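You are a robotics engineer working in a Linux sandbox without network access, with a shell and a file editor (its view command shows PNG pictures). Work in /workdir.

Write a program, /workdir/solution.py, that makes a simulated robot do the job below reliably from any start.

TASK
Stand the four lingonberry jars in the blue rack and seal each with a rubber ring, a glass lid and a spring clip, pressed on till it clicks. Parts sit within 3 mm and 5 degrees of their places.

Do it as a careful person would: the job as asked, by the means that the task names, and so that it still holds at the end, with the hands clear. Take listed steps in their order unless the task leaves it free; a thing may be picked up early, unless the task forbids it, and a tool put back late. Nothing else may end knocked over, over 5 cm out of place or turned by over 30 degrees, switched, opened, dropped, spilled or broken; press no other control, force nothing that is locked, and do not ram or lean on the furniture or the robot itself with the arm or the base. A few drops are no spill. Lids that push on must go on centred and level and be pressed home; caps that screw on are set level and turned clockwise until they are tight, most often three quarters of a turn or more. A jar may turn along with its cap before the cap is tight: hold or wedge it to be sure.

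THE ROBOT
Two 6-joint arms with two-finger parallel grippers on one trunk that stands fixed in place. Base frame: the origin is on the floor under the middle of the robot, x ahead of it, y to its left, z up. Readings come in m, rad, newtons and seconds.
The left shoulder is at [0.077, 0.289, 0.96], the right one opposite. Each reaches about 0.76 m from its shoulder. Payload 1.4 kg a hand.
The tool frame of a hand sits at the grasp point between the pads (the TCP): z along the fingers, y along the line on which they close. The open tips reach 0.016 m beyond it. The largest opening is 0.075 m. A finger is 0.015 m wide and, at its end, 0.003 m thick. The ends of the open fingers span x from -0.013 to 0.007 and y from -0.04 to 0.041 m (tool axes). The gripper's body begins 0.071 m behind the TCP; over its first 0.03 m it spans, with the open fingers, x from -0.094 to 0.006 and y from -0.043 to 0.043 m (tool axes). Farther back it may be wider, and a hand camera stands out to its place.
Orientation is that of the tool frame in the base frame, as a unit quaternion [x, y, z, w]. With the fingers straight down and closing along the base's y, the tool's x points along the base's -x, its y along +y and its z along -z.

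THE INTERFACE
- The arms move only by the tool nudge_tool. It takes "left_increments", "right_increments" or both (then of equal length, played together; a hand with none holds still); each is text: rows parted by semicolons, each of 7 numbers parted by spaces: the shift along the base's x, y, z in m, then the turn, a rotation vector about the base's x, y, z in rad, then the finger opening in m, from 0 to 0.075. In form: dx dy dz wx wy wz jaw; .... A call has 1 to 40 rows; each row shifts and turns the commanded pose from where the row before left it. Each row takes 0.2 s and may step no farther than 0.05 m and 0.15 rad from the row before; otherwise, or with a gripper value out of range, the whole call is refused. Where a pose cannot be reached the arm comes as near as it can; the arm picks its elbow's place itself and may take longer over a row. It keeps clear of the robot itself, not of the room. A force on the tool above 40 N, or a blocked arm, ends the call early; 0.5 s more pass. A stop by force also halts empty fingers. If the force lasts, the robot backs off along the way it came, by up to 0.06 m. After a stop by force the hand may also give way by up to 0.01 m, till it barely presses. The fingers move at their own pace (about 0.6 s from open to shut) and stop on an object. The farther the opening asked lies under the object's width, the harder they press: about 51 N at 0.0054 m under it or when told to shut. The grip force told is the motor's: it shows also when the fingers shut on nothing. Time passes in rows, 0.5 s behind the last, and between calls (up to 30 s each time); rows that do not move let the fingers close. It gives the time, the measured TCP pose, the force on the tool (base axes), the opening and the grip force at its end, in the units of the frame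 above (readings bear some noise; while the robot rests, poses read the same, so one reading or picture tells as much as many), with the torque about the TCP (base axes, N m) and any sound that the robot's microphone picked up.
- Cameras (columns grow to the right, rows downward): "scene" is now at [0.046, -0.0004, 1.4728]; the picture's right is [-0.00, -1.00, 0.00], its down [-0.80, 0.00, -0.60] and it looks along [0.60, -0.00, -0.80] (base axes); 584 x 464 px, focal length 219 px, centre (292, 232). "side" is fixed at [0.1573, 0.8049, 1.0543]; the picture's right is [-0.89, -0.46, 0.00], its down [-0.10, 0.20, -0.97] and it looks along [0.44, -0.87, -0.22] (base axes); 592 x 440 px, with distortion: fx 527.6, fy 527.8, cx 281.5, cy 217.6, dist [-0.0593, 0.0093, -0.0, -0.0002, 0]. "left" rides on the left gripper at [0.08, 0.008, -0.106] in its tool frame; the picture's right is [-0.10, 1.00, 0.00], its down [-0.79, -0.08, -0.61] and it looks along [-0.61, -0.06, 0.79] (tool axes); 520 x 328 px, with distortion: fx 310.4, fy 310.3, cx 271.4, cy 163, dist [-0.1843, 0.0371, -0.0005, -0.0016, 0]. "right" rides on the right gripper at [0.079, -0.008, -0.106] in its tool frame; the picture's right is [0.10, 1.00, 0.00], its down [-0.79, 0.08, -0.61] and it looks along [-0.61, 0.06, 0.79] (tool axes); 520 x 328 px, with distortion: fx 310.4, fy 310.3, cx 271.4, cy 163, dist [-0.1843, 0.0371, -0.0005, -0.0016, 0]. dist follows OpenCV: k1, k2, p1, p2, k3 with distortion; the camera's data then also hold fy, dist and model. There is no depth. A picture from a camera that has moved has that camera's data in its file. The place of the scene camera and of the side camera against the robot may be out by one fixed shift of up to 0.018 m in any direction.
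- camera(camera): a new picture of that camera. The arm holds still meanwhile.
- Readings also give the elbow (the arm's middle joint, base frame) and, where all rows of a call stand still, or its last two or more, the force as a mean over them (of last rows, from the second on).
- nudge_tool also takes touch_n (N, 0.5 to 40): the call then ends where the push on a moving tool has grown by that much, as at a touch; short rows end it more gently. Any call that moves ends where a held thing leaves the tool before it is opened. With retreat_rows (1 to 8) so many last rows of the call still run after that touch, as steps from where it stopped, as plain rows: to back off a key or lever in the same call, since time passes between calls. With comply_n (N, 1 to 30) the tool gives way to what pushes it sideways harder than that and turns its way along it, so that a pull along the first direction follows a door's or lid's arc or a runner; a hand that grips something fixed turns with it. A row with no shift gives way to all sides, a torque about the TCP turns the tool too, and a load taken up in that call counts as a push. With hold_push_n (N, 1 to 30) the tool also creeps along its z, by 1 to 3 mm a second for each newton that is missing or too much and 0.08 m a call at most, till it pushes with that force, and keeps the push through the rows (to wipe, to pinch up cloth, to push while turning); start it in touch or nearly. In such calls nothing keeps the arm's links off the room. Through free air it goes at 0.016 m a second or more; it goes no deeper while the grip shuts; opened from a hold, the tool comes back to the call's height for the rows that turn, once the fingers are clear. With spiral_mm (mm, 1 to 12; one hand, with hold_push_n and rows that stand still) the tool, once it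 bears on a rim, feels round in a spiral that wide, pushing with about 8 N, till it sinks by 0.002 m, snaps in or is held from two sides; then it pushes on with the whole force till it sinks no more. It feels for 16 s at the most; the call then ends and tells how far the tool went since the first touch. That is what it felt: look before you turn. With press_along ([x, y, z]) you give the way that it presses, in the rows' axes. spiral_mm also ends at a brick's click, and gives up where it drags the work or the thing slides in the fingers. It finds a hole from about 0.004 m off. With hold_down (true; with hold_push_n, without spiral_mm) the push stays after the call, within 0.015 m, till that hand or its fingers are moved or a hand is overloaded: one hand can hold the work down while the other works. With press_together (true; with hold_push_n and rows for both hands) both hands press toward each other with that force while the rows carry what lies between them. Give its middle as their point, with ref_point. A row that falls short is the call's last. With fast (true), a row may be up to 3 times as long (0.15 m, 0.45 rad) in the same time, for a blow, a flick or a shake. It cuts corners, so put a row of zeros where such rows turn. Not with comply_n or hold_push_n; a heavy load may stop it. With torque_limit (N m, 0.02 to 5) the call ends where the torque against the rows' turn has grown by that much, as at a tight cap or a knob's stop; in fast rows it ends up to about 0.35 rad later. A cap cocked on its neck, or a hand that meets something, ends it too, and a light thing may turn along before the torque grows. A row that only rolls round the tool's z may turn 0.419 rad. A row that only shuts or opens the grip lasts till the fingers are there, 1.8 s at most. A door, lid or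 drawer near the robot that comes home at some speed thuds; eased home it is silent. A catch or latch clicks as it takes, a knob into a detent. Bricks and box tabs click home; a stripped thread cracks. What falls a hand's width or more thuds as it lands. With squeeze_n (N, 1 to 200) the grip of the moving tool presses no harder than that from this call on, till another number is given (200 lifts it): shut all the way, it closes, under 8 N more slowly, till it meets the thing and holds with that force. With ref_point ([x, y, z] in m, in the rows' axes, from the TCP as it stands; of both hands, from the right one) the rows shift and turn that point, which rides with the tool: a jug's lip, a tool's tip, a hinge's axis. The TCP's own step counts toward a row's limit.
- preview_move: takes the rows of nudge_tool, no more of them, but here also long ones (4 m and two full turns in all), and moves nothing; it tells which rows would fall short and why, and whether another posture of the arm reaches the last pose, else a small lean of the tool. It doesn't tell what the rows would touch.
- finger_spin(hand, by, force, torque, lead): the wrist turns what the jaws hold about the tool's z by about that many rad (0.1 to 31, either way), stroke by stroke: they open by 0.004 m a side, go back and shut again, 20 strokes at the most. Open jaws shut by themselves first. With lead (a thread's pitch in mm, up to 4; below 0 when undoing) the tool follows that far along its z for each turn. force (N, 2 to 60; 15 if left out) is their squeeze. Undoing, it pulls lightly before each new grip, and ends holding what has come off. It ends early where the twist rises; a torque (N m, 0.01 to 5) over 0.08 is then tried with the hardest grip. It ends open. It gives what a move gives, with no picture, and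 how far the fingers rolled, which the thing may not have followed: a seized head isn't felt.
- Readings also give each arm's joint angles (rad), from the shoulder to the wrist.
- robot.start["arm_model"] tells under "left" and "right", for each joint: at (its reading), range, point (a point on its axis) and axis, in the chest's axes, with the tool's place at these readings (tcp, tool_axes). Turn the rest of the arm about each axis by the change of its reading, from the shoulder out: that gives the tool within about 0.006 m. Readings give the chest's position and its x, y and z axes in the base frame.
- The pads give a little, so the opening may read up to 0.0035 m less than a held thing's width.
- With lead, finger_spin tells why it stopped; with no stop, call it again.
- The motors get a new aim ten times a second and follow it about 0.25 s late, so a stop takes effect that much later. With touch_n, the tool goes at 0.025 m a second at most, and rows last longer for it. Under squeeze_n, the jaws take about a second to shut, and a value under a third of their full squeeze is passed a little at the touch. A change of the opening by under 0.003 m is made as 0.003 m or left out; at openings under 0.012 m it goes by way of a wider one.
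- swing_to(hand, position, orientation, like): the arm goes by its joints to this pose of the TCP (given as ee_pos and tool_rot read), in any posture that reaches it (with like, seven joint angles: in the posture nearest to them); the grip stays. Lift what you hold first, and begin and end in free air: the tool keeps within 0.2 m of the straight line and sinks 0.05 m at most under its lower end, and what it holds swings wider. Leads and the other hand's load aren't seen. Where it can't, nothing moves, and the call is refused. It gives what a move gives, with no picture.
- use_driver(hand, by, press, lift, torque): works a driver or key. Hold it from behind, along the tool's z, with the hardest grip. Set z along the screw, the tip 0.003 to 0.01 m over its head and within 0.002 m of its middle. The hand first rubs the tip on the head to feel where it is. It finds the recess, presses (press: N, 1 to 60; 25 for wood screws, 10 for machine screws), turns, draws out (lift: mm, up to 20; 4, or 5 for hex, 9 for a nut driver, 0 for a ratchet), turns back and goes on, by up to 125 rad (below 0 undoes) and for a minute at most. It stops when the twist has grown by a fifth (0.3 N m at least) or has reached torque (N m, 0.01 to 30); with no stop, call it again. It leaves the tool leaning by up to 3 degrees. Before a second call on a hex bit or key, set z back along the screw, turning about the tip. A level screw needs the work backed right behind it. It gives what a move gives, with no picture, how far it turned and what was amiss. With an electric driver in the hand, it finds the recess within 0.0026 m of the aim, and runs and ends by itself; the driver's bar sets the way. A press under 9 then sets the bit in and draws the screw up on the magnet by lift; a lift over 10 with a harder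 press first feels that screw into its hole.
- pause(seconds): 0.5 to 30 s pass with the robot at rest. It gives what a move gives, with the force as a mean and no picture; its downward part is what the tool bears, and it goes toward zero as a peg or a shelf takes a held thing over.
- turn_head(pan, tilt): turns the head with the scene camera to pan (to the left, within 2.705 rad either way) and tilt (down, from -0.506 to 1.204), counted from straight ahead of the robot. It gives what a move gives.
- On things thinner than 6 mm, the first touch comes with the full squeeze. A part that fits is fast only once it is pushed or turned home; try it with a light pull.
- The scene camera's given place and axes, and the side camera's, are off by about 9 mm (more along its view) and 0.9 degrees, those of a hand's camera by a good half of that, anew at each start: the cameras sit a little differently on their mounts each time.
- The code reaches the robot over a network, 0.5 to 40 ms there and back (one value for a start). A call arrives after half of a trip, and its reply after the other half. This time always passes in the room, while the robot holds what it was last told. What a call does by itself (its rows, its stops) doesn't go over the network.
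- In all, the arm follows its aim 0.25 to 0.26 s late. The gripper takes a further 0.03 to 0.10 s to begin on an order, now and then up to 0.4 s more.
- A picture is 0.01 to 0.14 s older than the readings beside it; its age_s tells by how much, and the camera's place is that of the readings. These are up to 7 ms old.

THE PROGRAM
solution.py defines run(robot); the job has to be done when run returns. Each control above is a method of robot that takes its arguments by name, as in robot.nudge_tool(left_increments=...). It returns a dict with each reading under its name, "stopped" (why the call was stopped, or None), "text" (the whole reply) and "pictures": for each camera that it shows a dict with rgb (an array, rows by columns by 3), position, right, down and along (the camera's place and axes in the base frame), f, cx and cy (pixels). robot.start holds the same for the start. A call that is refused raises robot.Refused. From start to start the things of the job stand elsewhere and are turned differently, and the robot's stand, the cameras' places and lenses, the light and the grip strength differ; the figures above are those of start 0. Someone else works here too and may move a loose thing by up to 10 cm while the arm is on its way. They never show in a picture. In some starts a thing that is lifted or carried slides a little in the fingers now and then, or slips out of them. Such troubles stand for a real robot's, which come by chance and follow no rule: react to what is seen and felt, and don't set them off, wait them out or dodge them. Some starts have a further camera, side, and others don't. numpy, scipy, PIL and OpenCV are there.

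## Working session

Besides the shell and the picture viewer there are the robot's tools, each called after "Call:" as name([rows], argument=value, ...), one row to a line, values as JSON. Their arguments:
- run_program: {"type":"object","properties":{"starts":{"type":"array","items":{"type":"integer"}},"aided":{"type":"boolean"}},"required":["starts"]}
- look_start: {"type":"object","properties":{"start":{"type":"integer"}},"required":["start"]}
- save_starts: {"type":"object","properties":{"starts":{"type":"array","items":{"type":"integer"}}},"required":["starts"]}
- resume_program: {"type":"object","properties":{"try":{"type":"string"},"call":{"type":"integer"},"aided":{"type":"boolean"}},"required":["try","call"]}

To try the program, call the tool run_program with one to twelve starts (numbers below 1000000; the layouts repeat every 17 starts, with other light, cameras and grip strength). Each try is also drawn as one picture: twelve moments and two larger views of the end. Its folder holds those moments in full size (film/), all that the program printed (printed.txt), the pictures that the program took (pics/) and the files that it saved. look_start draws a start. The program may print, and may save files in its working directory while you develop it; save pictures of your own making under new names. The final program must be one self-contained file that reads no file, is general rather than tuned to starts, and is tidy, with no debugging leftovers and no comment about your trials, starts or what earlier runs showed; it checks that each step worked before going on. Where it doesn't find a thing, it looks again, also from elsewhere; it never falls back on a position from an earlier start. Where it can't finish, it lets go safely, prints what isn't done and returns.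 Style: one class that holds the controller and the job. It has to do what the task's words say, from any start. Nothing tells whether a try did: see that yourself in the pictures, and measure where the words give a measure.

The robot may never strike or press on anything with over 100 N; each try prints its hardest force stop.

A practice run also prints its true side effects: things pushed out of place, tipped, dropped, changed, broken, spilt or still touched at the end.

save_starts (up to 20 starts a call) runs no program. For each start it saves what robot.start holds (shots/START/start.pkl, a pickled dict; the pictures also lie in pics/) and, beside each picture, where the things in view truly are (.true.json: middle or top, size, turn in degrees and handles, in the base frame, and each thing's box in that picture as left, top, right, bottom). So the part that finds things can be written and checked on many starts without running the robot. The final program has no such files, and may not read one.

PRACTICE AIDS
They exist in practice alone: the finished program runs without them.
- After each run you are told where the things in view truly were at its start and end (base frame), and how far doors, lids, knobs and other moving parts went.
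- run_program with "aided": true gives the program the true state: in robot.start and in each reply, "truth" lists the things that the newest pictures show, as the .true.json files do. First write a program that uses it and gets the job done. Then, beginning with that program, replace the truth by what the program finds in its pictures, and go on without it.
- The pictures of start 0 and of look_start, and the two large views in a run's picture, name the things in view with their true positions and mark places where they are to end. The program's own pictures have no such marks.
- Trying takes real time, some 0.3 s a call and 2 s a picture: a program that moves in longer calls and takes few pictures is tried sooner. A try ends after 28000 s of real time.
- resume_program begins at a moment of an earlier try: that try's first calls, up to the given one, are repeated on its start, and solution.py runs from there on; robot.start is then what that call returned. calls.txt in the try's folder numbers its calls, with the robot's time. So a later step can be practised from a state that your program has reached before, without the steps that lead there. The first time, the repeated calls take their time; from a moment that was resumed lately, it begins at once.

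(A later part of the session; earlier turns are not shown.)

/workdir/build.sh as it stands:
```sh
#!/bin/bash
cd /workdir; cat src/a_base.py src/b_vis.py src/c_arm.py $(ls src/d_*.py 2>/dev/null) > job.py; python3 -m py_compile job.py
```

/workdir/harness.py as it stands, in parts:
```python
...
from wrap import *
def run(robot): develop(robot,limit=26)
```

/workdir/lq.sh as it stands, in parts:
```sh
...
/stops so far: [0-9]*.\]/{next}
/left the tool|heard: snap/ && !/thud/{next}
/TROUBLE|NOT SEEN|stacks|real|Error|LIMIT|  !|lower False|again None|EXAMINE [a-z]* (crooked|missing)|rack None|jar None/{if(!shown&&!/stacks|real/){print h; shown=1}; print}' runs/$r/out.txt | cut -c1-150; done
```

```bash
cd /workdir && cat src/d_find.py src/d_plan.py
```

```text
    # ------------------------------------------------------------ knowing where things are

    def loose(self, kind):
        return [thing for thing in self.things if thing.kind == kind and thing.well is None]

    def forget(self, thing):
        self.things = [other for other in self.things if other is not thing]

    def fitted(self):
        return [thing for well in self.wells for thing in well.stack]

    def on_rack(self, place):
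        return apart(place, self.rack.position) < PLATE_RADIUS + 0.01

    def notice(self, arm, view):
        """Adds the loose parts that a picture shows to those already known. On the rack, where much looks like a part,
        only the kind that is being fitted is looked for."""
        view = self.masked(arm, view, self.fitted())
        self.unseen[well_shown(view)] *= 0.1
        for kind in ("ring", "lid", "jar", "clip"):
            if sum(thing.kind == kind for thing in self.fitted()) == len(self.wells):
                continue
            for place in suspects(view, kind)[:8]:
                pixel = project(view, place)
                rivals = [thing for thing in self.things if thing.kind != kind and thing.score > PARTS[thing.kind].sure + 0.1]
                if (self.on_rack(place) and kind != self.stage) or any(
                        apart(on_level(view, pixel, top_of(thing)[2]), top_of(thing)) < 0.03 for thing in rivals):
                    continue
                found = locate(view, kind, resting_poses(kind, place), 0.03 if kind == "jar" else 0.012, 4)
                if is_credible(view, found) and TABLE - 0.02 < found.position[2] < TABLE + 0.045:
                    if kind == "ring" and not self.on_rack(place):
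                        found.position = on_level(view, project(view, found.position), ON_PUCK)
                    self.remember(found)

    def remember(self, found):
        """Of two sightings in one place, the surer one stands."""
        def margin(thing):
            return thing.score - PARTS[thing.kind].sure

        same = [thing for thing in self.things
                if apart(top_of(thing), top_of(found)) < (0.045 if thing.kind == found.kind else 0.025)]
        if all(thing.well is None and margin(found) > margin(thing) for thing in same):
            for thing in same:
                self.forget(thing)
            self.things.append(changed(found, well=None, tried=[], missed=False, clicked=False))
            self.update(self.things[-1], found)

    def update(self, thing, found):
        thing.position, thing.frame, thing.score = found.position, found.frame, found.score
        if thing.kind == "ring":
            self.pegs = [peg for peg in self.pegs if apart(peg, thing.position) > 0.04] + [peg_of(thing)] * is_on_peg(thing)

    def sight_again(self, arm, view, thing, radius):
        """Fits a loose part near where it is known to be. Tells whether it is there."""
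        view = self.toward(arm, view, thing.position)
        found = locate(view, thing.kind, [(thing.position, thing.frame)] + resting_poses(thing.kind, middle_of(thing)), radius)
        if is_credible(view, found):
            self.update(thing, at_rest([view], found, (TABLE, BOARD, ON_PUCK) if thing.kind == "ring" else (TABLE, BOARD)))
        return is_credible(view, found)

    def expect(self, place, reach):
        """Marks the table round a place as worth searching."""
        self.unseen += np.exp(-(np.linalg.norm((SPOTS - place)[..., :2], axis=2) / reach) ** 2)

    def lose(self, thing):
        """Gives up a part's known place, and looks for it round there."""
        self.forget(thing)
        self.expect(middle_of(thing), 0.11)
        self.search([thing.kind], 3)

    def survey(self):
        """Looks at that part of the table where an unknown part is most likely to lie, each time from another side."""
        likely = cv2.GaussianBlur(self.unseen, (0, 0), 2, borderType=cv2.BORDER_CONSTANT)
        spot = SPOTS.reshape(-1, 3)[likely.argmax()]
        arm = min(self.arms, key=lambda arm: apart(spot, shoulder(arm.side)) + bool(arm.load))
        self.surveys += 1
        self.unseen[np.linalg.norm(SPOTS - spot, axis=2) < 0.08] *= 0.7
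        target = np.maximum(spot - 0.03 * unit(flat(spot - shoulder(arm.side))), (0.25, -1, 0))
        view = self.look_at(arm, target, 0.36, (0, 15, -15)[self.surveys % 3] * DEG, -15 * DEG, 0.9)
        if view:
            self.notice(arm, view)

    def look_for(self, arm, thing):
        """Looks at a loose part from above, and tells whether it is there. If not, the table round its place is searched."""
        view = self.look_at(arm, middle_of(thing), 0.25, 0, -10 * DEG)
        if view and self.sight_again(arm, view, thing, 0.025):
            return True
        self.lose(thing)
        return False

    def search(self, kinds, looks):
        """Looks round until there is a part of these kinds for each well, or this many pictures are taken."""
        for _ in range(looks):
            if any(sum(thing.kind == kind for thing in self.things) < len(self.wells) for kind in kinds):
                self.survey()

    def seat(self, well, kind):
        return flat(self.rack.position + self.rack.frame @ well.place) + UP * PARTS[kind].seat

    def move_rack(self, position, frame):
        """Takes the rack, and what stands in it, to be at this pose."""
        self.rack.position, self.rack.frame = flat(position) + UP * PLATE, levelled(frame)
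        for well in self.wells:
            for thing in well.stack:
                thing.position = self.seat(well, thing.kind)

    def sight_rack(self, arm, view):
        """Fits the rack near where it is known to stand, or gives None."""
        view = self.masked(arm, view, self.fitted())
        _, position, frame = slide_over(view, rack_outline, [(self.rack.position, self.rack.frame)], 0.015)[0]
        found = align([view], rack_outline, position, frame, UPRIGHT, (6, 4, 3, 2, 2))
        return found if found.fit > 0.6 and found.seen > 35 else None

    def sight_jar(self, arm, view, well):
        """Fits the jar in a well, with what is already on it, or gives None."""
        outline, seat = stack_outline(max(len(well.stack), 1)), self.seat(well, "jar")
        view = self.toward(arm, view, seat)
        guess = slide_over(view, outline, [(seat, np.eye(3))], 0.02)[0][1]
        found = fit_part([view], "jar", guess, np.eye(3), [0.005, 0.005, 0.0005, 0.003, 0.003, 0.001], outline)
        return found if found.score > PARTS["jar"].shown + 5 * apart(found.position, seat) else None

    def whole_outline(self, eye):
        """The outline of the rack with whatever stands in it."""
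        curves = rack_outline(eye)
        for well in self.wells:
            place = well.place + UP * (PARTS["jar"].seat - PLATE)
            if well.stack:
                curves += [(points + place, *rest) for points, *rest in stack_outline(len(well.stack))(eye - place)]
        return curves

    def sight_moved_rack(self, view):
        """Fits the rack and its jars anywhere near where they were, or gives None."""
        poses = [(self.rack.position + (x, y, 0), self.rack.frame @ turn(UP * yaw))
                 for x, y, yaw in product((-0.07, 0, 0.07), (-0.07, 0, 0.07), np.arange(-40, 41, 5) * DEG)]
        options = []
        for _, position, frame in slide_over(view, self.whole_outline, poses, 0.045)[:4]:
            poses = [(position, frame @ turn(UP * yaw)) for yaw in np.arange(-6, 7, 1.5) * DEG]
            options.append(slide_over(view, self.whole_outline, poses, 0.012)[0])
        found = align([view], self.whole_outline, *max(options, key=lambda option: option[0])[1:], UPRIGHT, (4, 3, 2, 2))
        return found if agreement([view], self.whole_outline, found.position, found.frame) > 0.3 else None

    def find_rack_again(self):
        """Finds the rack anew, as it may have been moved. A free hand does the looking."""
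        arm = min(self.arms, key=lambda arm: 2 * bool(arm.load) + arm.parked)
        for distance, yaw in ((0.38, 0), (0.42, 35), (0.42, -35)):
            view = self.look_at(arm, self.rack.position, distance, yaw * DEG, -10 * DEG, 0.94)
            found = view and self.sight_moved_rack(view)
            if found:
                self.move_rack(found.position, found.frame)
                return True
        return False

    # ------------------------------------------------------------ planning

    def pose_cost(self, arm, position, frame, obstacles, opening):
        """How awkward a tool pose is: near the arm's limits, near other things, or near the card behind the rack."""
        slack = min(self.slack(arm, position, frame), self.slack(arm, position + UP * 0.025, frame))
        if slack < 0:
            return np.inf
        cramp = max(0.02 - self.room(arm, position, frame, obstacles, opening), 0)
        tips = position + np.vstack([points[5:8] for points in finger_points(opening)]) @ frame.T
        body = position + HAND @ frame.T
        behind = np.max(body[:, 0] - 0.2 * (body[:, 2] - TABLE)) - max(self.rack.position[0] + 0.14, position[0] + 0.03)
        return (max(1 - slack / 0.2, 0) ** 2 + (cramp / 0.01) ** 2 + 100 * max(cramp - 0.018, 0) / 0.01
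                + (max(TABLE - 0.004 - tips[:, 2].min(), 0) / 0.002) ** 2 + (max(behind, 0) / 0.03) ** 2)

    def best_yaw(self, arm, place, pose_at, obstacles, opening, dislike=lambda yaw: 0):
        """The least cost of the pose `pose_at(yaw)` near this place, and its yaw."""
        best = (np.inf, 0.0)
        if apart(place, shoulder(arm.side)) < 0.72:
            for offset in sorted(np.arange(-120, 121, 15) * DEG, key=abs):
                yaw = bearing(arm.side, place) + offset
                cost = 0.5 * offset ** 2 + dislike(yaw)
                if cost < best[0]:
                    best = min(best, (cost + self.pose_cost(arm, *pose_at(yaw), obstacles, opening), yaw))
        return best

    def take_pose(self, thing, yaw, lean, side):
        """The grasp on a part. A ring that is stuck on its peg is taken as it will hang once it has been loosened."""
        position, frame = hanging(peg_of(thing), -side * across(yaw)) if is_stuck(thing) else (thing.position, thing.frame)
        return grasp_pose(PARTS[thing.kind].tips, position, frame[:, 2], yaw, lean, side)

    def take_options(self, arm, thing):
        """For each way to hold a part, the cost and the yaw of the best grasp. Yaws already tried cost more."""
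        if is_lying(thing):
            return [(self.lying_grasp(arm, thing)[0], 0.0)] * len(LEANS)

        def dislike(yaw, side):
            cost = sum(max(np.cos(2 * (yaw - old)), 0) for old in thing.tried)
            if side and not is_level(thing.frame) and not is_stuck(thing):
                below_top = 1 + side * across(yaw) @ unit(flat(thing.frame[:, 2]))
                cost += 8 * below_top ** 2 + 100 * (below_top > 0.55)
            return cost

        obstacles = self.obstacles(thing, *self.beneath(thing))
        return [self.best_yaw(arm, thing.position, lambda yaw: self.take_pose(thing, yaw, lean, side), obstacles,
                              PARTS[thing.kind].approach, lambda yaw: dislike(yaw, side))
                for side, lean in product(PARTS[thing.kind].sides, LEANS)]

    def beneath(self, thing):
        return [other for other in self.fitted() if apart(other.position, thing.position) < 0.03]

    def in_the_way(self, kind, well):
        return [thing for thing in self.loose(kind) if apart(middle_of(thing), self.seat(well, kind)) < 0.06]

    def put_options(self, arm, kind, well):
        part, seat = PARTS[kind], self.seat(well, kind)
        obstacles = self.obstacles(*well.stack, *self.in_the_way(kind, well))
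        return [self.best_yaw(arm, seat, lambda yaw: grasp_pose(part.tips, seat, UP, yaw, lean, side), obstacles, part.approach)
                for side, lean in product(part.sides, LEANS)]

    def best_move(self, arm, thing, well, takes, puts):
        blocked = any(other is not thing for other in self.in_the_way(thing.kind, well))
        moves = [Record(arm=arm, thing=thing, well=well, yaw=take[1], lean=lean, side=side,
                        cost=min(take[0] + put[0] + ((lean - 8 * DEG) / (20 * DEG)) ** 2 + 1e4 * blocked, 1e4))
                 for take, put, (side, lean) in zip(takes, puts, product(PARTS[thing.kind].sides, LEANS))]
        return min(moves, key=lambda move: move.cost)

    def next_move(self, kind, wells):
        """Shares the loose parts of a kind out among these wells, and gives the move that should come first."""
        things = sorted(self.loose(kind), key=lambda thing: 0.05 * len(thing.tried) - thing.score - self.on_rack(thing.position))
        things = things[:len(wells)]
        puts = [[self.put_options(arm, kind, well) for arm in self.arms] for well in wells]
        moves = []
        for thing in things:
            takes = [self.take_options(arm, thing) for arm in self.arms]
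            moves.append([min((self.best_move(arm, thing, well, *options) for arm, *options in zip(self.arms, takes, put)),
                              key=lambda move: move.cost) for well, put in zip(wells, puts)])
        shares = [[row[i] for row, i in zip(moves, order)] for order in permutations(range(len(wells)), len(things))]
        share = [move for move in min(shares, key=lambda share: sum(move.cost for move in share)) if move.cost < AWKWARD]
        return min(share, default=None, key=lambda move: 2 * move.arm.parked + 0.3 * move.cost + 0.4 * len(move.thing.tried)
                   - 8 * apart(self.seat(move.well, kind), shoulder(move.arm.side)))

    def lying_grasp(self, arm, jar):
        """The cost and the pose of the best grasp across the flange of a jar that lies on its side."""
        axis, obstacles, best = jar.frame[:, 2], self.obstacles(jar), (np.inf, None)
        options = [((lean / (25 * DEG)) ** 2 + (roll / (15 * DEG)) ** 2 + (skew / (8 * DEG)) ** 2,
                    turn(axis * roll) @ hand_frame(np.arctan2(axis[1], axis[0]) + way + skew, lean))
                   for way in (0, np.pi) for skew in np.array([-16, -8, 0, 8, 16]) * DEG
                   for lean in np.arange(-30, 46, 7.5) * DEG for roll in np.arange(-30, 31, 6) * DEG]
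        for cost, frame in sorted(options, key=lambda option: option[0]):
            if cost < best[0]:
                pose = top_of(jar) - frame @ PIVOT, frame
                best = min(best, (cost + self.pose_cost(arm, *pose, obstacles, OPEN), pose), key=lambda option: option[0])
        return best

    def pinch_pose(self, arms, place, tips, along, obstacles):
        """The best arm and pose for a pinch across something round, as nearly as may be along this direction."""
        options = []
        for arm, lean in product(arms, LEANS):
            cost, yaw = self.best_yaw(arm, place, lambda yaw: grasp_pose(tips, place, UP, yaw, lean), obstacles, OPEN,
                                      lambda yaw: 8 * (1 - (across(yaw) @ along) ** 2))
            options.append((cost + (lean / (20 * DEG)) ** 2 + arm.parked, arm, *grasp_pose(tips, place, UP, yaw, lean)))
        cost, arm, position, frame = min(options, key=lambda option: option[0])
        if cost > AWKWARD:
            raise RuntimeError("there is no good way to pinch the ring")
        return arm, position, frame

    def put_pose(self, arm, seat, yaw):
        """The tool pose that holds the load level on this seat."""
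        frame = turn(UP * yaw) @ FINGERS_DOWN @ tilt_to(-arm.load.frame[:, 2]).T
        return seat - frame @ arm.load.position, frame

    def put_cost(self, arm, seat, obstacles):
        """The least cost of holding the load level on this seat, and the yaw for it."""
        return self.best_yaw(arm, seat, lambda yaw: self.put_pose(arm, seat, yaw), obstacles, PARTS[arm.load.thing.kind].approach)
```

```bash
cd /workdir && cat src/d_take.py; cat wrap.py
```

```text
    # ------------------------------------------------------------ taking a part

    def plan_again(self, move):
        """Plans the grasp for where the part is now known to be, and gives its pose."""
        arm, thing = move.arm, move.thing
        if is_lying(thing):
            cost, pose = self.lying_grasp(arm, thing)
        else:
            best = self.best_move(arm, thing, move.well, self.take_options(arm, thing), self.put_options(arm, thing.kind, move.well))
            move.yaw, move.lean, move.side = best.yaw, best.lean, best.side
            cost, pose = best.cost, self.take_pose(thing, move.yaw, move.lean, move.side)
        if cost > AWKWARD and is_on_peg(thing) and not is_stuck(thing):
            thing.missed = True
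            return self.plan_again(move)
        if cost > AWKWARD:
            raise RuntimeError(f"there is no good way to take the {thing.kind}")
        return pose

    def look_over(self, arm, thing, pose):
        """Looks at a loose part from just over a grasp or, failing that, from above."""
        arm.jaw = OPEN
        if is_lying(thing) or not self.sight_again(arm, self.look_near(arm, *pose, points_of(thing)), thing, 0.02):
            if not self.look_for(arm, thing):
                raise RuntimeError(f"the {thing.kind} is not where it was")

    def close_look(self, move):
        """Looks at the part until the picture and the planned grasp agree. Gives the grasp's pose."""
        thing, pose = move.thing, self.plan_again(move)
        for _ in range(3):
            self.look_over(move.arm, thing, pose)
            earlier, pose = pose, self.plan_again(move)
            if is_stuck(thing) or (np.linalg.norm(pose[0] - earlier[0]) < 0.02
                                   and np.linalg.norm(turn_between(earlier[1], pose[1])) < 22 * DEG):
                break
        return pose

    def reach_over(self, arm, position, frame, opening, depth):
        """Brings the hand to a pose but for this much along the fingers."""
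        arm.jaw = opening
        over = self.raised(arm, (position - frame[:, 2] * depth, frame), 0)[0]
        if np.linalg.norm(turn_between(arm.aim[1], frame)) > 5 * DEG or apart(arm.aim[0], over) > 0.03:
            self.check(arm, self.travel(arm, *self.raised(arm, (over - frame[:, 2] * 0.015, frame), 0)))
        self.steady(arm, over, frame, 0.002)

    def reach_in(self, arm, position):
        """Brings the fingers round something, first sideways and then along their own length."""
        start, along = arm.aim[0], arm.aim[1][:, 2]
        over = position + along * ((start - position) @ along)
        if np.linalg.norm(over - start) > 0.002:
            self.glide(arm, over, fade=FADE[-2:])
        self.check(arm, self.glide(arm, position, fade=FADE[2:]))
        if np.linalg.norm(self.pose(arm)[0] - position) > 0.0145:
            raise RuntimeError("something is in the fingers' way")

    def aim_again(self, arm, thing):
        """Looks at a part from just over the grasp. Gives how far it lies from where it was thought to be, or None."""
        view = self.picture(arm)
        _, position, frame = slide_over(view, OUTLINE[thing.kind], [(thing.position, thing.frame)], 0.012)[0]
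        found = fit_part([view], thing.kind, position, frame, [0.005, 0.005, 0.0005, 0.01, 0.01, 0.05])
        if found.score < PARTS[thing.kind].shown or not has_colour(view, found):
            return None
        shift = flat(top_of(found) - top_of(thing))
        thing.position = thing.position + shift
        return shift

    def pinch_lightly(self, arm):
        """Closes the fingers on a ring till they press with a few newtons."""
        opening = RING_PINCH
        for _ in range(4):
            self.grip(arm, opening + 0.0035)
            self.grip(arm, opening)
            force = self.reading[arm.name + "_grasp_force"]
            if 0.7 < force < 6.5:
                break
            if force < 30:
                opening += 0.0002 * np.sign(force - 3)

    def loosen(self, move):
        """Lifts a ring off its seat and leaves it hanging aslant on the peg, so that a finger gets inside it.
        The ring is rigid round the peg and soft above it, and only a light pinch gets it from one to the other."""
        def pinch():
            along = low if tilt_of(ring.frame) < HANG - 10 * DEG else unit(flat(ring.frame[:, 2]))
            return self.pinch_pose([arm], peg_of(ring), -0.012, along, self.obstacles(ring))[1:]

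        arm, ring, low = move.arm, move.thing, -move.side * across(move.yaw)
        position, frame = pinch()
        self.look_over(arm, ring, (position + UP * 0.012, frame))
        if not is_stuck(ring):
            return
        position, frame = pinch()
        low = frame[:, 1] * np.sign(frame[:, 1] @ (low - 3 * flat(ring.frame[:, 2])))
        self.reach_over(arm, position, frame, OPEN, 0.024)
        self.reach_in(arm, position)
        self.pinch_lightly(arm)
        self.slide(arm, UP * 0.012, 0.0021)
        self.slide(arm, UP * (position[2] + 0.021 - arm.aim[0][2]), 0.003)
        self.slide(arm, low * HANG_SHIFT, 0.0031)
        self.grip(arm, OPEN)
        self.slide(arm, UP * 0.015)
        (ring.position, ring.frame), ring.missed = hanging(peg_of(ring), low), False

    def take(self, move):
        arm, thing, part = move.arm, move.thing, PARTS[move.thing.kind]
        self.make_way(arm)
        for _ in range(4):
            if is_stuck(thing):
                self.loosen(move)
            position, frame = self.close_look(move)
            if not is_stuck(thing):
                break
        thing.tried.append(move.yaw)
        if is_stuck(thing):
            raise RuntimeError("the ring doesn't come off its seat")
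        self.reach_over(arm, position, frame, part.approach, part.hover + 0.01)
        shift = self.aim_again(arm, thing)
        if shift is None and len(thing.tried) % 2:
            raise RuntimeError(f"the {thing.kind} is not where it was")
        thing.missed = True
        self.reach_in(arm, position if shift is None else position + shift)
        position, frame = self.pose(arm)
        offset = (thing.position - position) @ frame
        self.grip(arm, 0, 5 if is_lying(thing) else part.force)
        arm.load = Record(thing=thing, position=offset * (1, abs(move.side), 1), frame=frame.T @ thing.frame,
                          grasp=(position, frame))
        self.check(arm)
        if thing.kind == "clip":
            self.grip(arm, 0)
        self.rise(arm, 0.085 if is_lying(thing) else 0.05)
        if is_lying(thing):
            self.swing_upright(move)
        self.see_load(arm, self.picture(arm), 0)
        thing.missed = False

    def see_load(self, arm, view, margin=0.05, pitches=(-10 * DEG, 0, 10 * DEG)):
        """Finds how the load lies in the hand. It stays between the pads, but may have slid and turned there. A new
        pose has to fit the picture better than the known one by a margin."""
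        def rating(found):
            aside = 0 if kind == "ring" else max(abs(top_of(found)[1]) - 0.002, 0)
            return found.score - min(10 * np.linalg.norm(top_of(found) - top_of(known)), 0.1) - 20 * aside

        load, kind = arm.load, arm.load.thing.kind
        self.check(arm)
        tool, tool_frame = view.tool
        rolls, outline = np.array(PARTS[kind].rolls) * DEG, held_jar_outline if kind == "jar" else OUTLINE[kind]
        spread = [0.004, 0.003, 0.004, rolls.max() / 3, 0.1, 0.05] if rolls.any() else [0.004, 0.001, 0.004, 0.02, 0.1, 0.05]
        turns = [turn(Y * pitch) @ turn(X * roll) for pitch, roll in product(pitches, rolls)]
        poses = [(tool + tool_frame @ (PAD + each @ (load.position - PAD)) - UP * drop, tool_frame @ each @ load.frame)
                 for each, drop in product(turns, (0, 0.005, 0.01))]
        in_hand = changed(view, origin=arm.mount[0], axes=arm.mount[1])
        options = [fit_part([in_hand], kind, (position - tool) @ tool_frame, tool_frame.T @ frame, spread, outline)
                   for _, position, frame in slide_over(view, outline, poses, 0.008)[:2 + 2 * len(rolls)]]
        options.append(fit_part([in_hand], kind, load.position, load.frame, spread, outline))
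        known = fit_part([in_hand], kind, load.position, load.frame, [1e-5] * 6, outline)
        found = max(options, key=rating)
        if found.score > max(0.6 * PARTS[kind].sure, known.score + margin * (3 if kind == "ring" else 1)):
            load.position, load.frame = found.position, found.frame
        return changed(found, known=known.score)

    def swing_upright(self, move):
        """A jar that is held lightly by its flange swings until friction stops it, some way off upright. Turning the
        hand on beyond that sets how it hangs in the hand; then a firm grip keeps it so."""
        arm, seat = move.arm, self.seat(move.well, "jar")
        for _ in range(3):
            self.see_load(arm, self.picture(arm), 0, np.arange(-112, 113, 7) * DEG)
            held_at = np.arctan2(-arm.load.frame[0, 2], -arm.load.frame[2, 2])
            if -8 * DEG < held_at < 35 * DEG and self.put_cost(arm, seat, self.obstacles())[0] < 3:
                break
            position, frame = self.pose(arm)
            lag = abs(np.arcsin(frame @ arm.load.frame[:, 2] @ unit(np.cross(frame[:, 1], UP))))
            wound = np.clip(move.lean - lag * np.sign(held_at - move.lean), -35 * DEG, 50 * DEG)
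            position = flat(shoulder(arm.side)) + 0.4 * unit(flat(position - shoulder(arm.side))) + UP * 0.91
            poses = [(position, hand_frame(bearing(arm.side, position), lean)) for lean in np.linspace(wound, 15 * DEG, 10)]
            self.check(arm, self.travel(arm, *max(poses, key=lambda pose: min(self.slack(arm, *pose), 0))))
        self.grip(arm, 0, PARTS["jar"].force)
        self.see_load(arm, self.picture(arm), 0, np.arange(-42, 43, 7) * DEG)
"""development wrapper: logs calls, views and truth"""
import pickle, time, os, traceback, numpy as np, job
from job import *
cv2.setNumThreads(1)
np.set_printoptions(precision=4,suppress=True,linewidth=190)
class Rec:
    def __init__(s,robot): s._r=robot; s.start=robot.start; s.Refused=robot.Refused; s.n=0; s.note(robot.start)
    def note(s,r):
        if r.get('truth'): s.now=r['truth']
    def __getattr__(s,name):
        if name=='now': return []
        f=getattr(s._r,name)
        def g(**k):
            r=f(**k); s.n+=1; s.note(r); return r
        return g
KIND={'lingonberry jar':'jar','rubber ring':'ring','glass lid':'lid','spring clip':'clip','preserving rack':'rack'}
STATE=('arms','rack','things','wells','pucks','rack_sightings')
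def mm(v): return '('+' '.join(f'{x*1e3:.1f}' for x in v)+')'
def tl(f): return f'{angle_between(UP,f[:,2])/DEG:.1f}'
def centre(t):
    c=np.array(t['centre'],float)
    if KIND.get(t['name'])=='clip': y=t['yaw']*DEG; c[:2]-=.0063*np.array([-np.sin(y),np.cos(y)])
    return c
class Dev(Preserver):
    def __init__(s,robot,ck=None):
        s.out=open('out.txt','w'); s.views=[]; s.tag=''; s.t0=time.time(); s.step=0
        if ck is None: super().__init__(Rec(robot))
        else:
            d=pickle.load(open(ck,'rb')); d['step']-=1; s.robot=Rec(robot); s.reading=robot.start; s.heard=''; s.stage=None; s.unseen=np.zeros(SPOTS.shape[:2]); s.surveys=0; s.robot.n=d.pop('n'); s.step=d.pop('step'); s.__dict__.update(d); [setattr(w,'failures',getattr(w,'failures',0)) for w in s.wells]
    def say(s,*a): print(f"[{s.robot.n} {s.reading['time_s']:.0f}s]",*a,file=s.out,flush=True)
    def report(s,t): s.say('TROUBLE' if 'sealed' not in str(t) else 'ok',t)
    def ck(s): 
        os.makedirs('ck',exist_ok=True); d={k:v for k,v in vars(s).items() if k not in('out','views','tag','t0','robot','reading','heard','prepare')}; d['n']=s.robot.n; pickle.dump(d,open(f'ck/{s.robot.n}.pkl','wb'))
    def picture(s,arm):
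        v=super().picture(arm); v.arm=arm.name; v.tag=s.tag; v.truth=s.robot.now; v.call=s.robot.n
        w=changed(v,rgb=v.rgb.astype(np.uint8),mount=arm.mount,step=s.step,snap=pickle.dumps(dict(load=arm.load,rack=s.rack,wells=s.wells,things=s.things,well=getattr(s,'cur',None),arms=s.arms,pegs=s.pegs)))
        s.views.append(w); return v
    def send(s,arm,*a,**k):
        ok=super().send(arm,*a,**k)
        odd=[l for l in s.reading['text'].split('\n') if not l.startswith(('left_','right_','time','chest','head','left joints','right joints','truth','stops so far'))]
        if odd: s.say('  !',arm.name,[o[:110] for o in odd])
        return ok
    def true(s,kind,p):
        T=[t for t in s.robot.now if KIND.get(t['name'])==kind]
        return min(T,key=lambda t:np.linalg.norm(centre(t)-p)) if T else None
    def survey(s):
        t=s.tag; s.tag='search'; super().survey(); s.tag=t; s.say(' survey',{k:sum(t.kind==k for t in s.things) for k in PARTS})
    def fit_all(s,level,kind): s.tag='search'; super().fit_all(level,kind)
    def next_move(s,kind,wells):
        s.step+=1; s.ck(); t=time.process_time(); m=super().next_move(kind,wells); s.say(f'=== step {s.step} {kind} known {len(s.loose(kind))} plan {time.process_time()-t:.1f}s',m and f'{m.arm.name} {m.thing.position.round(3)} tilt {tl(m.thing.frame)} cost {m.cost:.1f} lean {m.lean/DEG:.0f} yaw {m.yaw/DEG:.0f} side {m.side}')
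        if m: s.cur=m.well
        s.tag='take'
        if s.step>s.limit: raise KeyboardInterrupt
        return m
    def sight_again(s,arm,view,thing,r):
        ok=super().sight_again(arm,view,thing,r); t=s.true(thing.kind,thing.position); s.say(' seen' if ok else ' NOT SEEN',thing.position.round(4),'tilt',tl(thing.frame),f'score {thing.score:.2f}',t and (t['centre'],t['tilt'])); return ok
    def aim_again(s,arm,t):
        s.tag='over'; r=super().aim_again(arm,t); s.say(' again',None if r is None else mm(r)); return r
    def reach_in(s,arm,p):
        try: super().reach_in(arm,p)
        finally: s.say(' in err',mm(s.pose(arm)[0]-p)); s.tag='held'
    def pinch_lightly(s,arm):
        super().pinch_lightly(arm); s.say(' pinch',arm.jaw,s.reading[arm.name+'_grasp_force'])
    def see_load(s,arm,view,*a):
        p=arm.load.position.copy(); f=super().see_load(arm,view,*a); l=arm.load
        s.say(' load',mm(l.position),'d',mm(f.position-p),f'pitch {np.arctan2(-f.frame[0,2],-f.frame[2,2])/DEG:.1f} roll {f.frame[1,2]/DEG:.1f} score {f.score:.2f}/{f.known:.2f} w {s.opening(arm):.4f}'); return f
    def sight_jar(s,arm,view,well):
        f=super().sight_jar(arm,view,well); s.say(' jar',f and (mm(f.position-s.seat(well,'jar')),round(float(f.score),2))); return f
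    def sight_rack(s,arm,view,*a):
        f=super().sight_rack(arm,view,*a); s.say(' rack',f and (mm(f.position-s.rack.position),round(float(f.fit),2),f.seen)); return f
    def put(s,arm,well): s.tag='put'; return super().put(arm,well)
    def let_go(s,arm,o):
        super().let_go(arm,o); s.tag='inspect'
    def press(s,arm):
        z=s.pose(arm)[0].copy(); n=s.robot.n; e=z-arm.aim[0]; super().press(arm); s.say(' press',s.heard,'steps',s.robot.n-n-1,'before',mm(e),'moved',mm(s.pose(arm)[0]-z))
    def centre(s,*a): s.say(' PINCH'); s.tag='pinch'; return super().centre(*a)
    def lower(s,arm,seat,yaw):
        r=super().lower(arm,seat,yaw); p,f=s.pose(arm); s.say(' lower',r,'load off seat',mm(p+f@arm.load.position-seat)); s.tag='put'; return r
    def find_seat(s,*a): r=super().find_seat(*a); s.tag='hover'; return r
    def loosen(s,m): s.tag='take'; super().loosen(m); s.tag='take'
    def examine(s,arm,view,well,thing):
        r=super().examine(arm,view,well,thing); t=s.true(thing.kind,thing.position); j=s.true('jar',s.seat(well,'jar')+UP*.03)
        s.say(' EXAMINE',thing.kind,r,'tilt',tl(thing.frame),f'{thing.score:.2f}',mm(thing.position-s.seat(well,thing.kind)),'truth',t and (t['centre'][2],t['tilt'],j and mm((centre(t)-centre(j))[:2])))
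        if s.cheat and t and thing.kind in('ring','lid') and t['tilt']>2:
            thing.frame=tilt_to(unit(UP+.18*unit(flat(centre(t)-centre(j))))); return 'crooked'
        return r
    def save(s):
        pickle.dump(dict(views=s.views,arms=s.arms,rack=s.rack,things=s.things,sightings=s.rack_sightings),open('views.pkl','wb')); s.say('real',round(time.time()-s.t0))
def develop(robot,ck=None,limit=40,cheat=False,cls=Dev):
    b=cls(robot,ck); b.limit=limit; b.cheat=cheat
    try:
        if ck: b.prepare=lambda:None
        b.attempt(b.work); b.finish()
    except KeyboardInterrupt: b.say('LIMIT')
    except Exception: b.say(traceback.format_exc())
    finally: b.say('stacks',[len(w.stack) for w in b.wells]); b.save()
```

```bash
cd /workdir && for d in runs/04[0-9]_* runs/03[5-9]_*; do s=$(grep -h ' press ' $d/out.txt 2>/dev/null | sed -E 's/.*press (.*) steps ([0-9]+).*/\2\1/' | sed 's/heard: snap/s/g' | tr '\n' ' '); [ -n "$s" ] && echo "$d $s"; done; cat solution.py; sed -n 1,140p src/a_base.py
```

```text
runs/043_start7 4True 
runs/044_start3 6s 7s 5s 
runs/044_start6 6s 5s 3s 7s 
runs/046_start10 4s 6s 5s 3s 
runs/046_start8 6s 3s 3s 6s 
runs/047_start17 4s 5s 5s 3s 
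runs/047_start19 5s 5s 3s 6s 
runs/047_start21 4s 7s 4s 5s 
runs/047_start35 5s 3s 6s 6s 
runs/048_start11 7s 6s 3s 6s 
runs/048_start12 6s 2s 6s 4s 
runs/048_start22 5s 7s 5s 
runs/048_start24 8 6s 5s 5s 
runs/048_start26 6s 6s 5s 6s 
runs/048_start30 5s 7s 
import os; os.environ['OMP_NUM_THREADS']=os.environ['OPENBLAS_NUM_THREADS']='1'
import sys; sys.path.insert(0,'/workdir')
from wrap import *
class T(Dev):
    def tell(s,arm,what):
        r=s.reading; print(what,'F',r[arm.name+'_contact_force'],'pos',mm(s.pose(arm)[0]-s.z0),'cmd-meas',mm(arm.command[0]-s.measured(arm)[0]),'dq',(inverse(arm.side,*arm.command)[0]-s.joints(arm)).round(3),r['stopped'],s.heard)
    def press(s,arm):
        s.z0=s.pose(arm)[0].copy(); s.tell(arm,'start')
        for force in range(6,60,4):
            q=s.joints(arm); goal,shake=q+arm.bias-force*pad_moves(arm.side,q)[:,2]/STIFFNESS,dither(arm.side,q)
            ok=s.send(arm,[goal+shake,goal-shake,goal]); s.tell(arm,force)
            if not ok: break
        s.send(arm,[s.joints(arm)+arm.bias]); s.tell(arm,'relaxed')
        for k in range(3):
            s.reading=s.robot.nudge_tool(**{arm.name+'_increments':';'.join(['0 0 0 0 0 0 0']*15)},hold_push_n=30,press_along=[0,0,-1],hold_down=True)
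            print('hold',s.reading[arm.name+'_contact_force'],mm(s.pose(arm)[0]-s.z0),[l[:200] for l in s.reading['text'].split('\n') if not l.startswith(('left_','right_','time','chest','head','truth'))])
        raise KeyboardInterrupt
def run(robot): develop(robot,'/workdir/runs/048_start24/ck/467.pkl',cls=T)
"""Stands four jars in a rack and seals each with a rubber ring, a glass lid and a spring clip."""
from itertools import permutations, product
from types import SimpleNamespace as Record

import cv2
import numpy as np

X, Y, UP = np.eye(3)
FINGERS_DOWN = np.diag([-1.0, 1.0, -1.0])
DEG = np.pi / 180
MM = 0.001

# The arm: link lengths, joint ranges, and the joints' dead bands (rad) and stiffness (N m per rad).
UPPER_ARM, FOREARM, FOREARM_BEND, WRIST = 0.264, np.hypot(0.245, 0.06), np.arctan2(0.06, 0.245), 0.074
WRIST_TO_TCP = np.array([0.044, 0.0, 0.1663])
JOINT_LOW = np.array([-2.5, -1.53, 0.04, -1.53, 0.04, -2.05])
JOINT_HIGH = np.array([2.5, 2.05, 3.05, 1.53, 3.1, 2.05])
DEAD_BAND = np.array([0.005, 0.016, -0.012, 0.011, 0.009, 0.007])
STIFFNESS = np.array([80.0, 80.0, 80.0, 10.0, 10.0, 10.0])
FADE = (1.7, 1.5, 1.3, 1.15, 1.0, 0.85, 0.7)

# The hand in its tool frame. A finger's outline is (x, thickness, z), round from the back of the pad.
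OPEN = 0.075
FINGER = MM * np.array([(-35.9, 0, -30), (-29.2, 0, -20), (-22.4, 0, -10), (-16, 0, 0), (-9.4, 0, 8), (-1.9, 0, 16),
                        (9, 0, 16), (9, 2.7, 16), (9, 4.7, 5), (9, 6.2, -5), (9, 8.8, -15), (9, 13.2, -25),
                        (9, 17.3, -35), (9, 21.4, -45)])
FINGER_ROOT = MM * np.array([(-63, 0, -38), (-94, 0, -50), (-94, 22, -68), (9, 22, -68), (9, 0, -68)])
PAD, PAD_END, PIVOT = MM * np.array([(2.5, 0.0, 9.0), (4.0, 0.0, 13.0), (0.0, 0.0, -2.0)])
LEANS = np.arange(-40, 56, 5) * DEG
PALM = MM * np.array([(x, y, -68) for x in (-100, 6) for y in (-64, 64)])
HAND = MM * np.array([(x, y, z) for x in (-94, -60, -27, 6) for y in (-55, -18, 18, 55) for z in (-71, -101)]
                     + [(88 + x, y, -117 + z) for x in (-20, 0, 20) for y in (-22, 0, 22) for z in (-20, 0, 20)]
                     + [(x, 0, -125) for x in (20, 45)])
BASE_FRONT, BASE_TOP = 0.170, 0.890

# Heights in the base frame, and the rack.
TABLE, BOARD, ON_PUCK, PLATE = 0.740, 0.750, 0.766, 0.746
PLATE_RADIUS, WELL_OFFSET, RIM_OUTER, RIM_INNER, RIM_HEIGHT = 0.110, 0.050, 0.0317, 0.0278, 0.014

# The table within the arms' reach, as a grid of places to be searched.
SPOTS = np.array([[(x, y, BOARD) for y in np.arange(-0.7, 0.71, 0.02)] for x in np.arange(0.2, 0.73, 0.02)])

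# The parts in the order in which they go on. Heights count from a part's underside: `seat` is where that lies in the
# finished rack, `top` the height of its most telling outline, and `tips` that of the fingertips that hold it. At `hover`
# over its seat it is clear of what lies below, and if it stops at `caught` it has met something. `approach` and `widths`
# are the hand's opening before and in the grip, and `sides` is where it is gripped (0: across its middle). `sure` is
# the least score that shows the part somewhere on the table, `shown` the least one that shows it in its place.
PARTS = {"jar": Record(seat=0.7475, top=0.061, tips=0.047, hover=0.028, caught=0.0065, approach=OPEN,
                       widths=(0.049, 0.062), sides=(0,), rolls=(-14, -7, 0, 7, 14), force=25, sure=0.5, shown=0.38),
         "ring": Record(seat=0.812, top=0.002, tips=-0.005, hover=0.024, caught=0.0, approach=0.018,
                        widths=(0.002, 0.011), sides=(-1, 1), rolls=(-14, 0, 14), force=200, sure=0.62, shown=0.7),
         "lid": Record(seat=0.8145, top=0.011, tips=-0.001, hover=0.02, caught=0.005, approach=OPEN,
                       widths=(0.049, 0.059), sides=(0,), rolls=(0,), force=20, sure=0.62, shown=0.55),
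         "clip": Record(seat=0.8045, top=0.026, tips=0.030, hover=0.036, caught=0.014, approach=0.05,
                        widths=(0.01, 0.018), sides=(0,), rolls=(0,), force=15, sure=0.54, shown=0.46)}
NECK_TOP = 0.8205

# How far the rack may be expected to shift and turn from a guessed pose.
UPRIGHT = [0.01, 0.01, 0.0005, 0.003, 0.003, 0.1]

# A move that costs more than this is not made.
AWKWARD = 60

# A ring: the radius of its wall's middle, the opening that just pinches it, and how it hangs when it is off its seat.
WALL, RING_PINCH, HANG_SHIFT, HANG = 0.025, 0.0568, 0.009, 31 * DEG


# ---------------------------------------------------------------- geometry

def turn(vector):
    """The rotation matrix of a rotation vector."""
    return cv2.Rodrigues(np.asarray(vector, float))[0]


def turn_between(first, second):
    """The rotation vector, in base axes, that takes one orientation to another."""
    return cv2.Rodrigues(second @ first.T)[0].ravel()


def from_quaternion(quaternion):
    sine = np.linalg.norm(quaternion[:3])
    return turn(np.asarray(quaternion[:3]) / max(sine, 1e-9) * 2 * np.arctan2(sine, quaternion[3]))


def unit(vectors):
    return vectors / (np.linalg.norm(vectors, axis=-1, keepdims=True) + 1e-12)


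def flat(vector):
    return np.array([vector[0], vector[1], 0.0])


def apart(first, second):
    """The horizontal distance between two points."""
    return np.hypot(first[0] - second[0], first[1] - second[1])


def angle_between(first, second):
    return np.arccos(np.clip(first @ second, -1, 1))


def tilt_to(axis):
    """The smallest rotation that takes the vertical to this axis."""
    return turn(unit(np.cross(UP, axis)) * angle_between(UP, axis))


def circle(count, radius=1.0, height=0.0):
    angles = np.arange(count) * 2 * np.pi / count
    return np.stack([radius * np.cos(angles), radius * np.sin(angles), np.full(count, height)], 1)


def hand_frame(yaw, lean):
    """Fingers down, leaning by `lean` toward the direction `yaw`, with the camera behind them."""
    return turn(UP * yaw) @ turn(-Y * lean) @ FINGERS_DOWN


def across(yaw):
    """The direction in which the fingers close at this yaw."""
    return np.array([-np.sin(yaw), np.cos(yaw), 0.0])


def grasp_pose(tips, position, axis, yaw, lean, side=0):
    """The tool pose that holds a part with its axis through the middle of the pads or, with a side, by its wall there.
    A wall that slopes across the fingers is met half way."""
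    hand, pad = hand_frame(yaw, lean), PAD_END if side else PAD
    tilt = tilt_to(unit(axis - 0.5 * abs(side) * (axis @ across(yaw)) * across(yaw)))
    height = tips + np.max((pad - FINGER[5:7]) @ hand[2])
    return position + side * WALL * tilt_to(axis) @ across(yaw) + tilt @ (UP * height - hand @ pad), tilt @ hand


def tips_height(position, frame):
    return position[2] + np.min(FINGER[5:7] @ frame[2])


def solve(residual, x, spread, scale, rounds=2):
    """Robust Gauss-Newton fit of x, which is expected within `spread` of zero."""
    for _ in range(rounds):
        errors = residual(x)
        slopes = np.stack([(residual(x + 0.01 * step) - errors) / 0.01 for step in np.diag(spread)], 1)
        weights = 1 / (scale ** 2 + errors ** 2)
```

```bash
cd /workdir && ./build.sh && cp job.py solution.py && sed -i 's/limit=26/limit=34/' harness.py && cat lq.sh lg.sh && wc solution.py
```

```text
#!/bin/bash
# lq.sh run... : only what went other than smoothly
for r in "$@"; do echo "== $r"; awk '/=== step/{h=$0; sub(/plan [0-9.]*s /,"",h); sub(/=== step/,"#",h); split(substr($1,2),a," "); if(n&&a[1]-n>60)print "   (slow: " a[1]-n " calls) " p; n=a[1]; p=h; shown=0; if(/None$/)print h; next}
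/stops so far: [0-9]*.\]/{next}
/left the tool|heard: snap/ && !/thud/{next}
/TROUBLE|NOT SEEN|stacks|real|Error|LIMIT|  !|lower False|again None|EXAMINE [a-z]* (crooked|missing)|rack None|jar None/{if(!shown&&!/stacks|real/){print h; shown=1}; print}' runs/$r/out.txt | cut -c1-150; done
#!/bin/bash
# lg.sh run : brief log
grep -E "===|TROUBLE|EXAMINE|NOT SEEN|PINCH|stacks|real|Error|LIMIT|  !|lower False|press" runs/$1/out.txt | grep -v "left the tool\|heard: snap'\]" | sed -e 's/EXAMINE//; s/known /k/; s/plan [0-9.]*s //; s/=== step/#/' | cut -c1-${2:-150}
  1909  12460 101483 solution.py
```

Call:
run_program(starts=[15,31,33])

```text
start 15: the program ran to its end; ended at 1107 s after 654 calls; force stops 0; side effects: none; picture: runs/050_start15/film.png
truly, at the start (base frame, m): preserving rack middle [0.504, 0.046, 0.759], turned -91.0 degrees; lingonberry jar middle [0.558, 0.455, 0.786], turned 3.0 degrees; rubber ring middle [0.538, 0.239, 0.767], turned -95.0 degrees; glass lid middle [0.651, 0.381, 0.746], turned -41.0 degrees; lingonberry jar middle [0.56, -0.35, 0.786], turned -90.0 degrees; rubber ring middle [0.56, -0.15, 0.767], turned -90.0 degrees; glass lid middle [0.671, -0.334, 0.746], turned 119.0 degrees; lingonberry jar middle [0.366, 0.483, 0.786], turned -34.0 degrees; rubber ring middle [0.369, 0.255, 0.767], turned -95.0 degrees; glass lid middle [0.471, 0.446, 0.756], turned -95.0 degrees; lingonberry jar middle [0.381, -0.379, 0.786], turned 114.0 degrees; rubber ring middle [0.39, -0.15, 0.767], turned -90.0 degrees; glass lid middle [0.496, -0.272, 0.756], turned -2.0 degrees; spring clip middle [0.46, 0.246, 0.772], turned -95.0 degrees; spring clip middle [0.481, -0.147, 0.772], turned -65.0 degrees; spring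 clip middle [0.36, 0.367, 0.772], turned 144.0 degrees
truly, at the end (base frame, m): preserving rack middle [0.504, 0.046, 0.759], turned -91.0 degrees; lingonberry jar middle [0.555, 0.095, 0.784], turned -38.0 degrees; rubber ring middle [0.555, 0.095, 0.813], turned -119.0 degrees; glass lid middle [0.555, 0.096, 0.821], turned -71.0 degrees; lingonberry jar middle [0.554, -0.004, 0.784], turned -55.0 degrees; rubber ring middle [0.452, -0.003, 0.813], turned -59.0 degrees; glass lid middle [0.553, -0.005, 0.821], turned 150.0 degrees; lingonberry jar middle [0.455, 0.097, 0.784], turned -95.0 degrees; rubber ring middle [0.455, 0.097, 0.813], turned -115.0 degrees; glass lid middle [0.456, 0.097, 0.821], turned -144.0 degrees; lingonberry jar middle [0.452, -0.003, 0.784], turned 164.0 degrees; rubber ring middle [0.553, -0.005, 0.813], turned -70.0 degrees; glass lid middle [0.452, -0.003, 0.821], turned 32.0 degrees; spring clip middle [0.561, 0.093, 0.826], turned -108.0 degrees; spring clip middle [0.457, 0.001, 0.826], turned -48.0 degrees; spring clip middle [0.449, 0.095, 0.826], turned 102.0 degrees
the jar is not where it was
the jar is not where it was
Well 1: jar sealed
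Well 2: jar sealed
Well 3: jar sealed
Well 4: jar sealed

start 31: the program ran to its end; ended at 1140 s after 685 calls; force stops 0; side effects: none; picture: runs/050_start31/film.png
truly, at the start (base frame, m): preserving rack middle [0.479, -0.063, 0.759], turned 179.0 degrees; lingonberry jar middle [0.558, 0.339, 0.786], turned -87.0 degrees; rubber ring middle [0.569, 0.139, 0.767], turned -87.0 degrees; glass lid middle [0.616, 0.251, 0.754], turned -20.0 degrees; lingonberry jar middle [0.576, -0.407, 0.786], turned -91.0 degrees; rubber ring middle [0.566, -0.264, 0.767], turned -88.0 degrees; glass lid middle [0.489, -0.373, 0.756], turned 95.0 degrees; lingonberry jar middle [0.378, 0.445, 0.768], turned 0.0 degrees; rubber ring middle [0.399, 0.13, 0.767], turned -87.0 degrees; glass lid middle [0.473, 0.335, 0.756], turned -87.0 degrees; lingonberry jar middle [0.369, -0.394, 0.786], turned -158.0 degrees; rubber ring middle [0.396, -0.269, 0.767], turned -88.0 degrees; glass lid middle [0.486, -0.467, 0.756], turned -88.0 degrees; spring clip middle [0.47, 0.237, 0.772], turned -162.0 degrees; spring clip middle [0.487, -0.264, 0.772], turned -63.0 degrees; spring clip middle [0.359, 0.256, 0.77], turned -142.0 degrees
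truly, at the end (base frame, m): preserving rack middle [0.479, -0.063, 0.759], turned 179.0 degrees; lingonberry jar middle [0.429, -0.113, 0.784], turned -140.0 degrees; rubber ring middle [0.43, -0.011, 0.813], turned -139.0 degrees; glass lid middle [0.532, -0.014, 0.821], turned -47.0 degrees; lingonberry jar middle [0.531, -0.014, 0.784], turned -14.0 degrees; rubber ring middle [0.529, -0.113, 0.813], turned -77.0 degrees; glass lid middle [0.429, -0.113, 0.821], turned 146.0 degrees; lingonberry jar middle [0.43, -0.012, 0.784], turned -148.0 degrees; rubber ring middle [0.531, -0.015, 0.813], turned -120.0 degrees; glass lid middle [0.43, -0.012, 0.821], turned -176.0 degrees; lingonberry jar middle [0.529, -0.113, 0.784], turned -119.0 degrees; rubber ring middle [0.43, -0.113, 0.813], turned -81.0 degrees; glass lid middle [0.529, -0.113, 0.821], turned -31.0 degrees; spring clip middle [0.427, -0.119, 0.826], turned 158.0 degrees; spring clip middle [0.534, -0.109, 0.826], turned -46.0 degrees; spring clip middle [0.43, -0.019, 0.826], turned -176.0 degrees
the jar is not where it was
Well 1: jar sealed
Well 2: jar sealed
Well 3: jar sealed
Well 4: jar sealed

start 33: the program ran to its end; ended at 956 s after 562 calls; force stops 0; side effects: none; picture: runs/050_start33/film.png
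truly, at the start (base frame, m): preserving rack middle [0.428, -0.056, 0.759], turned -94.0 degrees; lingonberry jar middle [0.504, 0.357, 0.786], turned 86.0 degrees; rubber ring middle [0.51, 0.13, 0.767], turned -90.0 degrees; glass lid middle [0.586, 0.226, 0.746], turned 31.0 degrees; lingonberry jar middle [0.51, -0.45, 0.786], turned -90.0 degrees; rubber ring middle [0.51, -0.25, 0.767], turned -90.0 degrees; glass lid middle [0.558, -0.341, 0.756], turned 165.0 degrees; lingonberry jar middle [0.477, 0.224, 0.786], turned -122.0 degrees; rubber ring middle [0.34, 0.13, 0.767], turned -90.0 degrees; glass lid middle [0.299, 0.357, 0.755], turned -39.0 degrees; lingonberry jar middle [0.371, -0.561, 0.768], turned 170.0 degrees; rubber ring middle [0.34, -0.25, 0.767], turned -90.0 degrees; glass lid middle [0.62, -0.433, 0.746], turned -84.0 degrees; spring clip middle [0.434, 0.114, 0.772], turned -99.0 degrees; spring clip middle [0.431, -0.247, 0.772], turned -65.0 degrees; spring clip middle [0.341, 0.223, 0.772], turned -88.0 degrees
truly, at the end (base frame, m): preserving rack middle [0.428, -0.056, 0.759], turned -94.0 degrees; lingonberry jar middle [0.383, -0.003, 0.784], turned 34.0 degrees; rubber ring middle [0.383, -0.003, 0.813], turned -109.0 degrees; glass lid middle [0.587, 0.226, 0.746], turned 31.0 degrees; lingonberry jar middle [0.474, -0.11, 0.784], turned -48.0 degrees; rubber ring middle [0.511, -0.251, 0.767], turned -90.0 degrees; glass lid middle [0.474, -0.11, 0.821], turned -168.0 degrees; lingonberry jar middle [0.482, -0.01, 0.784], turned -148.0 degrees; rubber ring middle [0.374, -0.104, 0.813], turned -126.0 degrees; glass lid middle [0.382, -0.003, 0.821], turned -12.0 degrees; lingonberry jar middle [0.375, -0.104, 0.784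], turned -137.0 degrees; rubber ring middle [0.474, -0.109, 0.813], turned -89.0 degrees; glass lid middle [0.375, -0.104, 0.821], turned -53.0 degrees; spring clip middle [0.38, -0.108, 0.826], turned -127.0 degrees; spring clip middle [0.477, -0.104, 0.826], turned -24.0 degrees; spring clip middle [0.389, -0.006, 0.826], turned -119.0 degrees
the clip is not where it was
Well 1: jar sealed
Well 2: jar sealed
Well 3: jar sealed
Well 4: not done, it lacks ring, lid, clip
```

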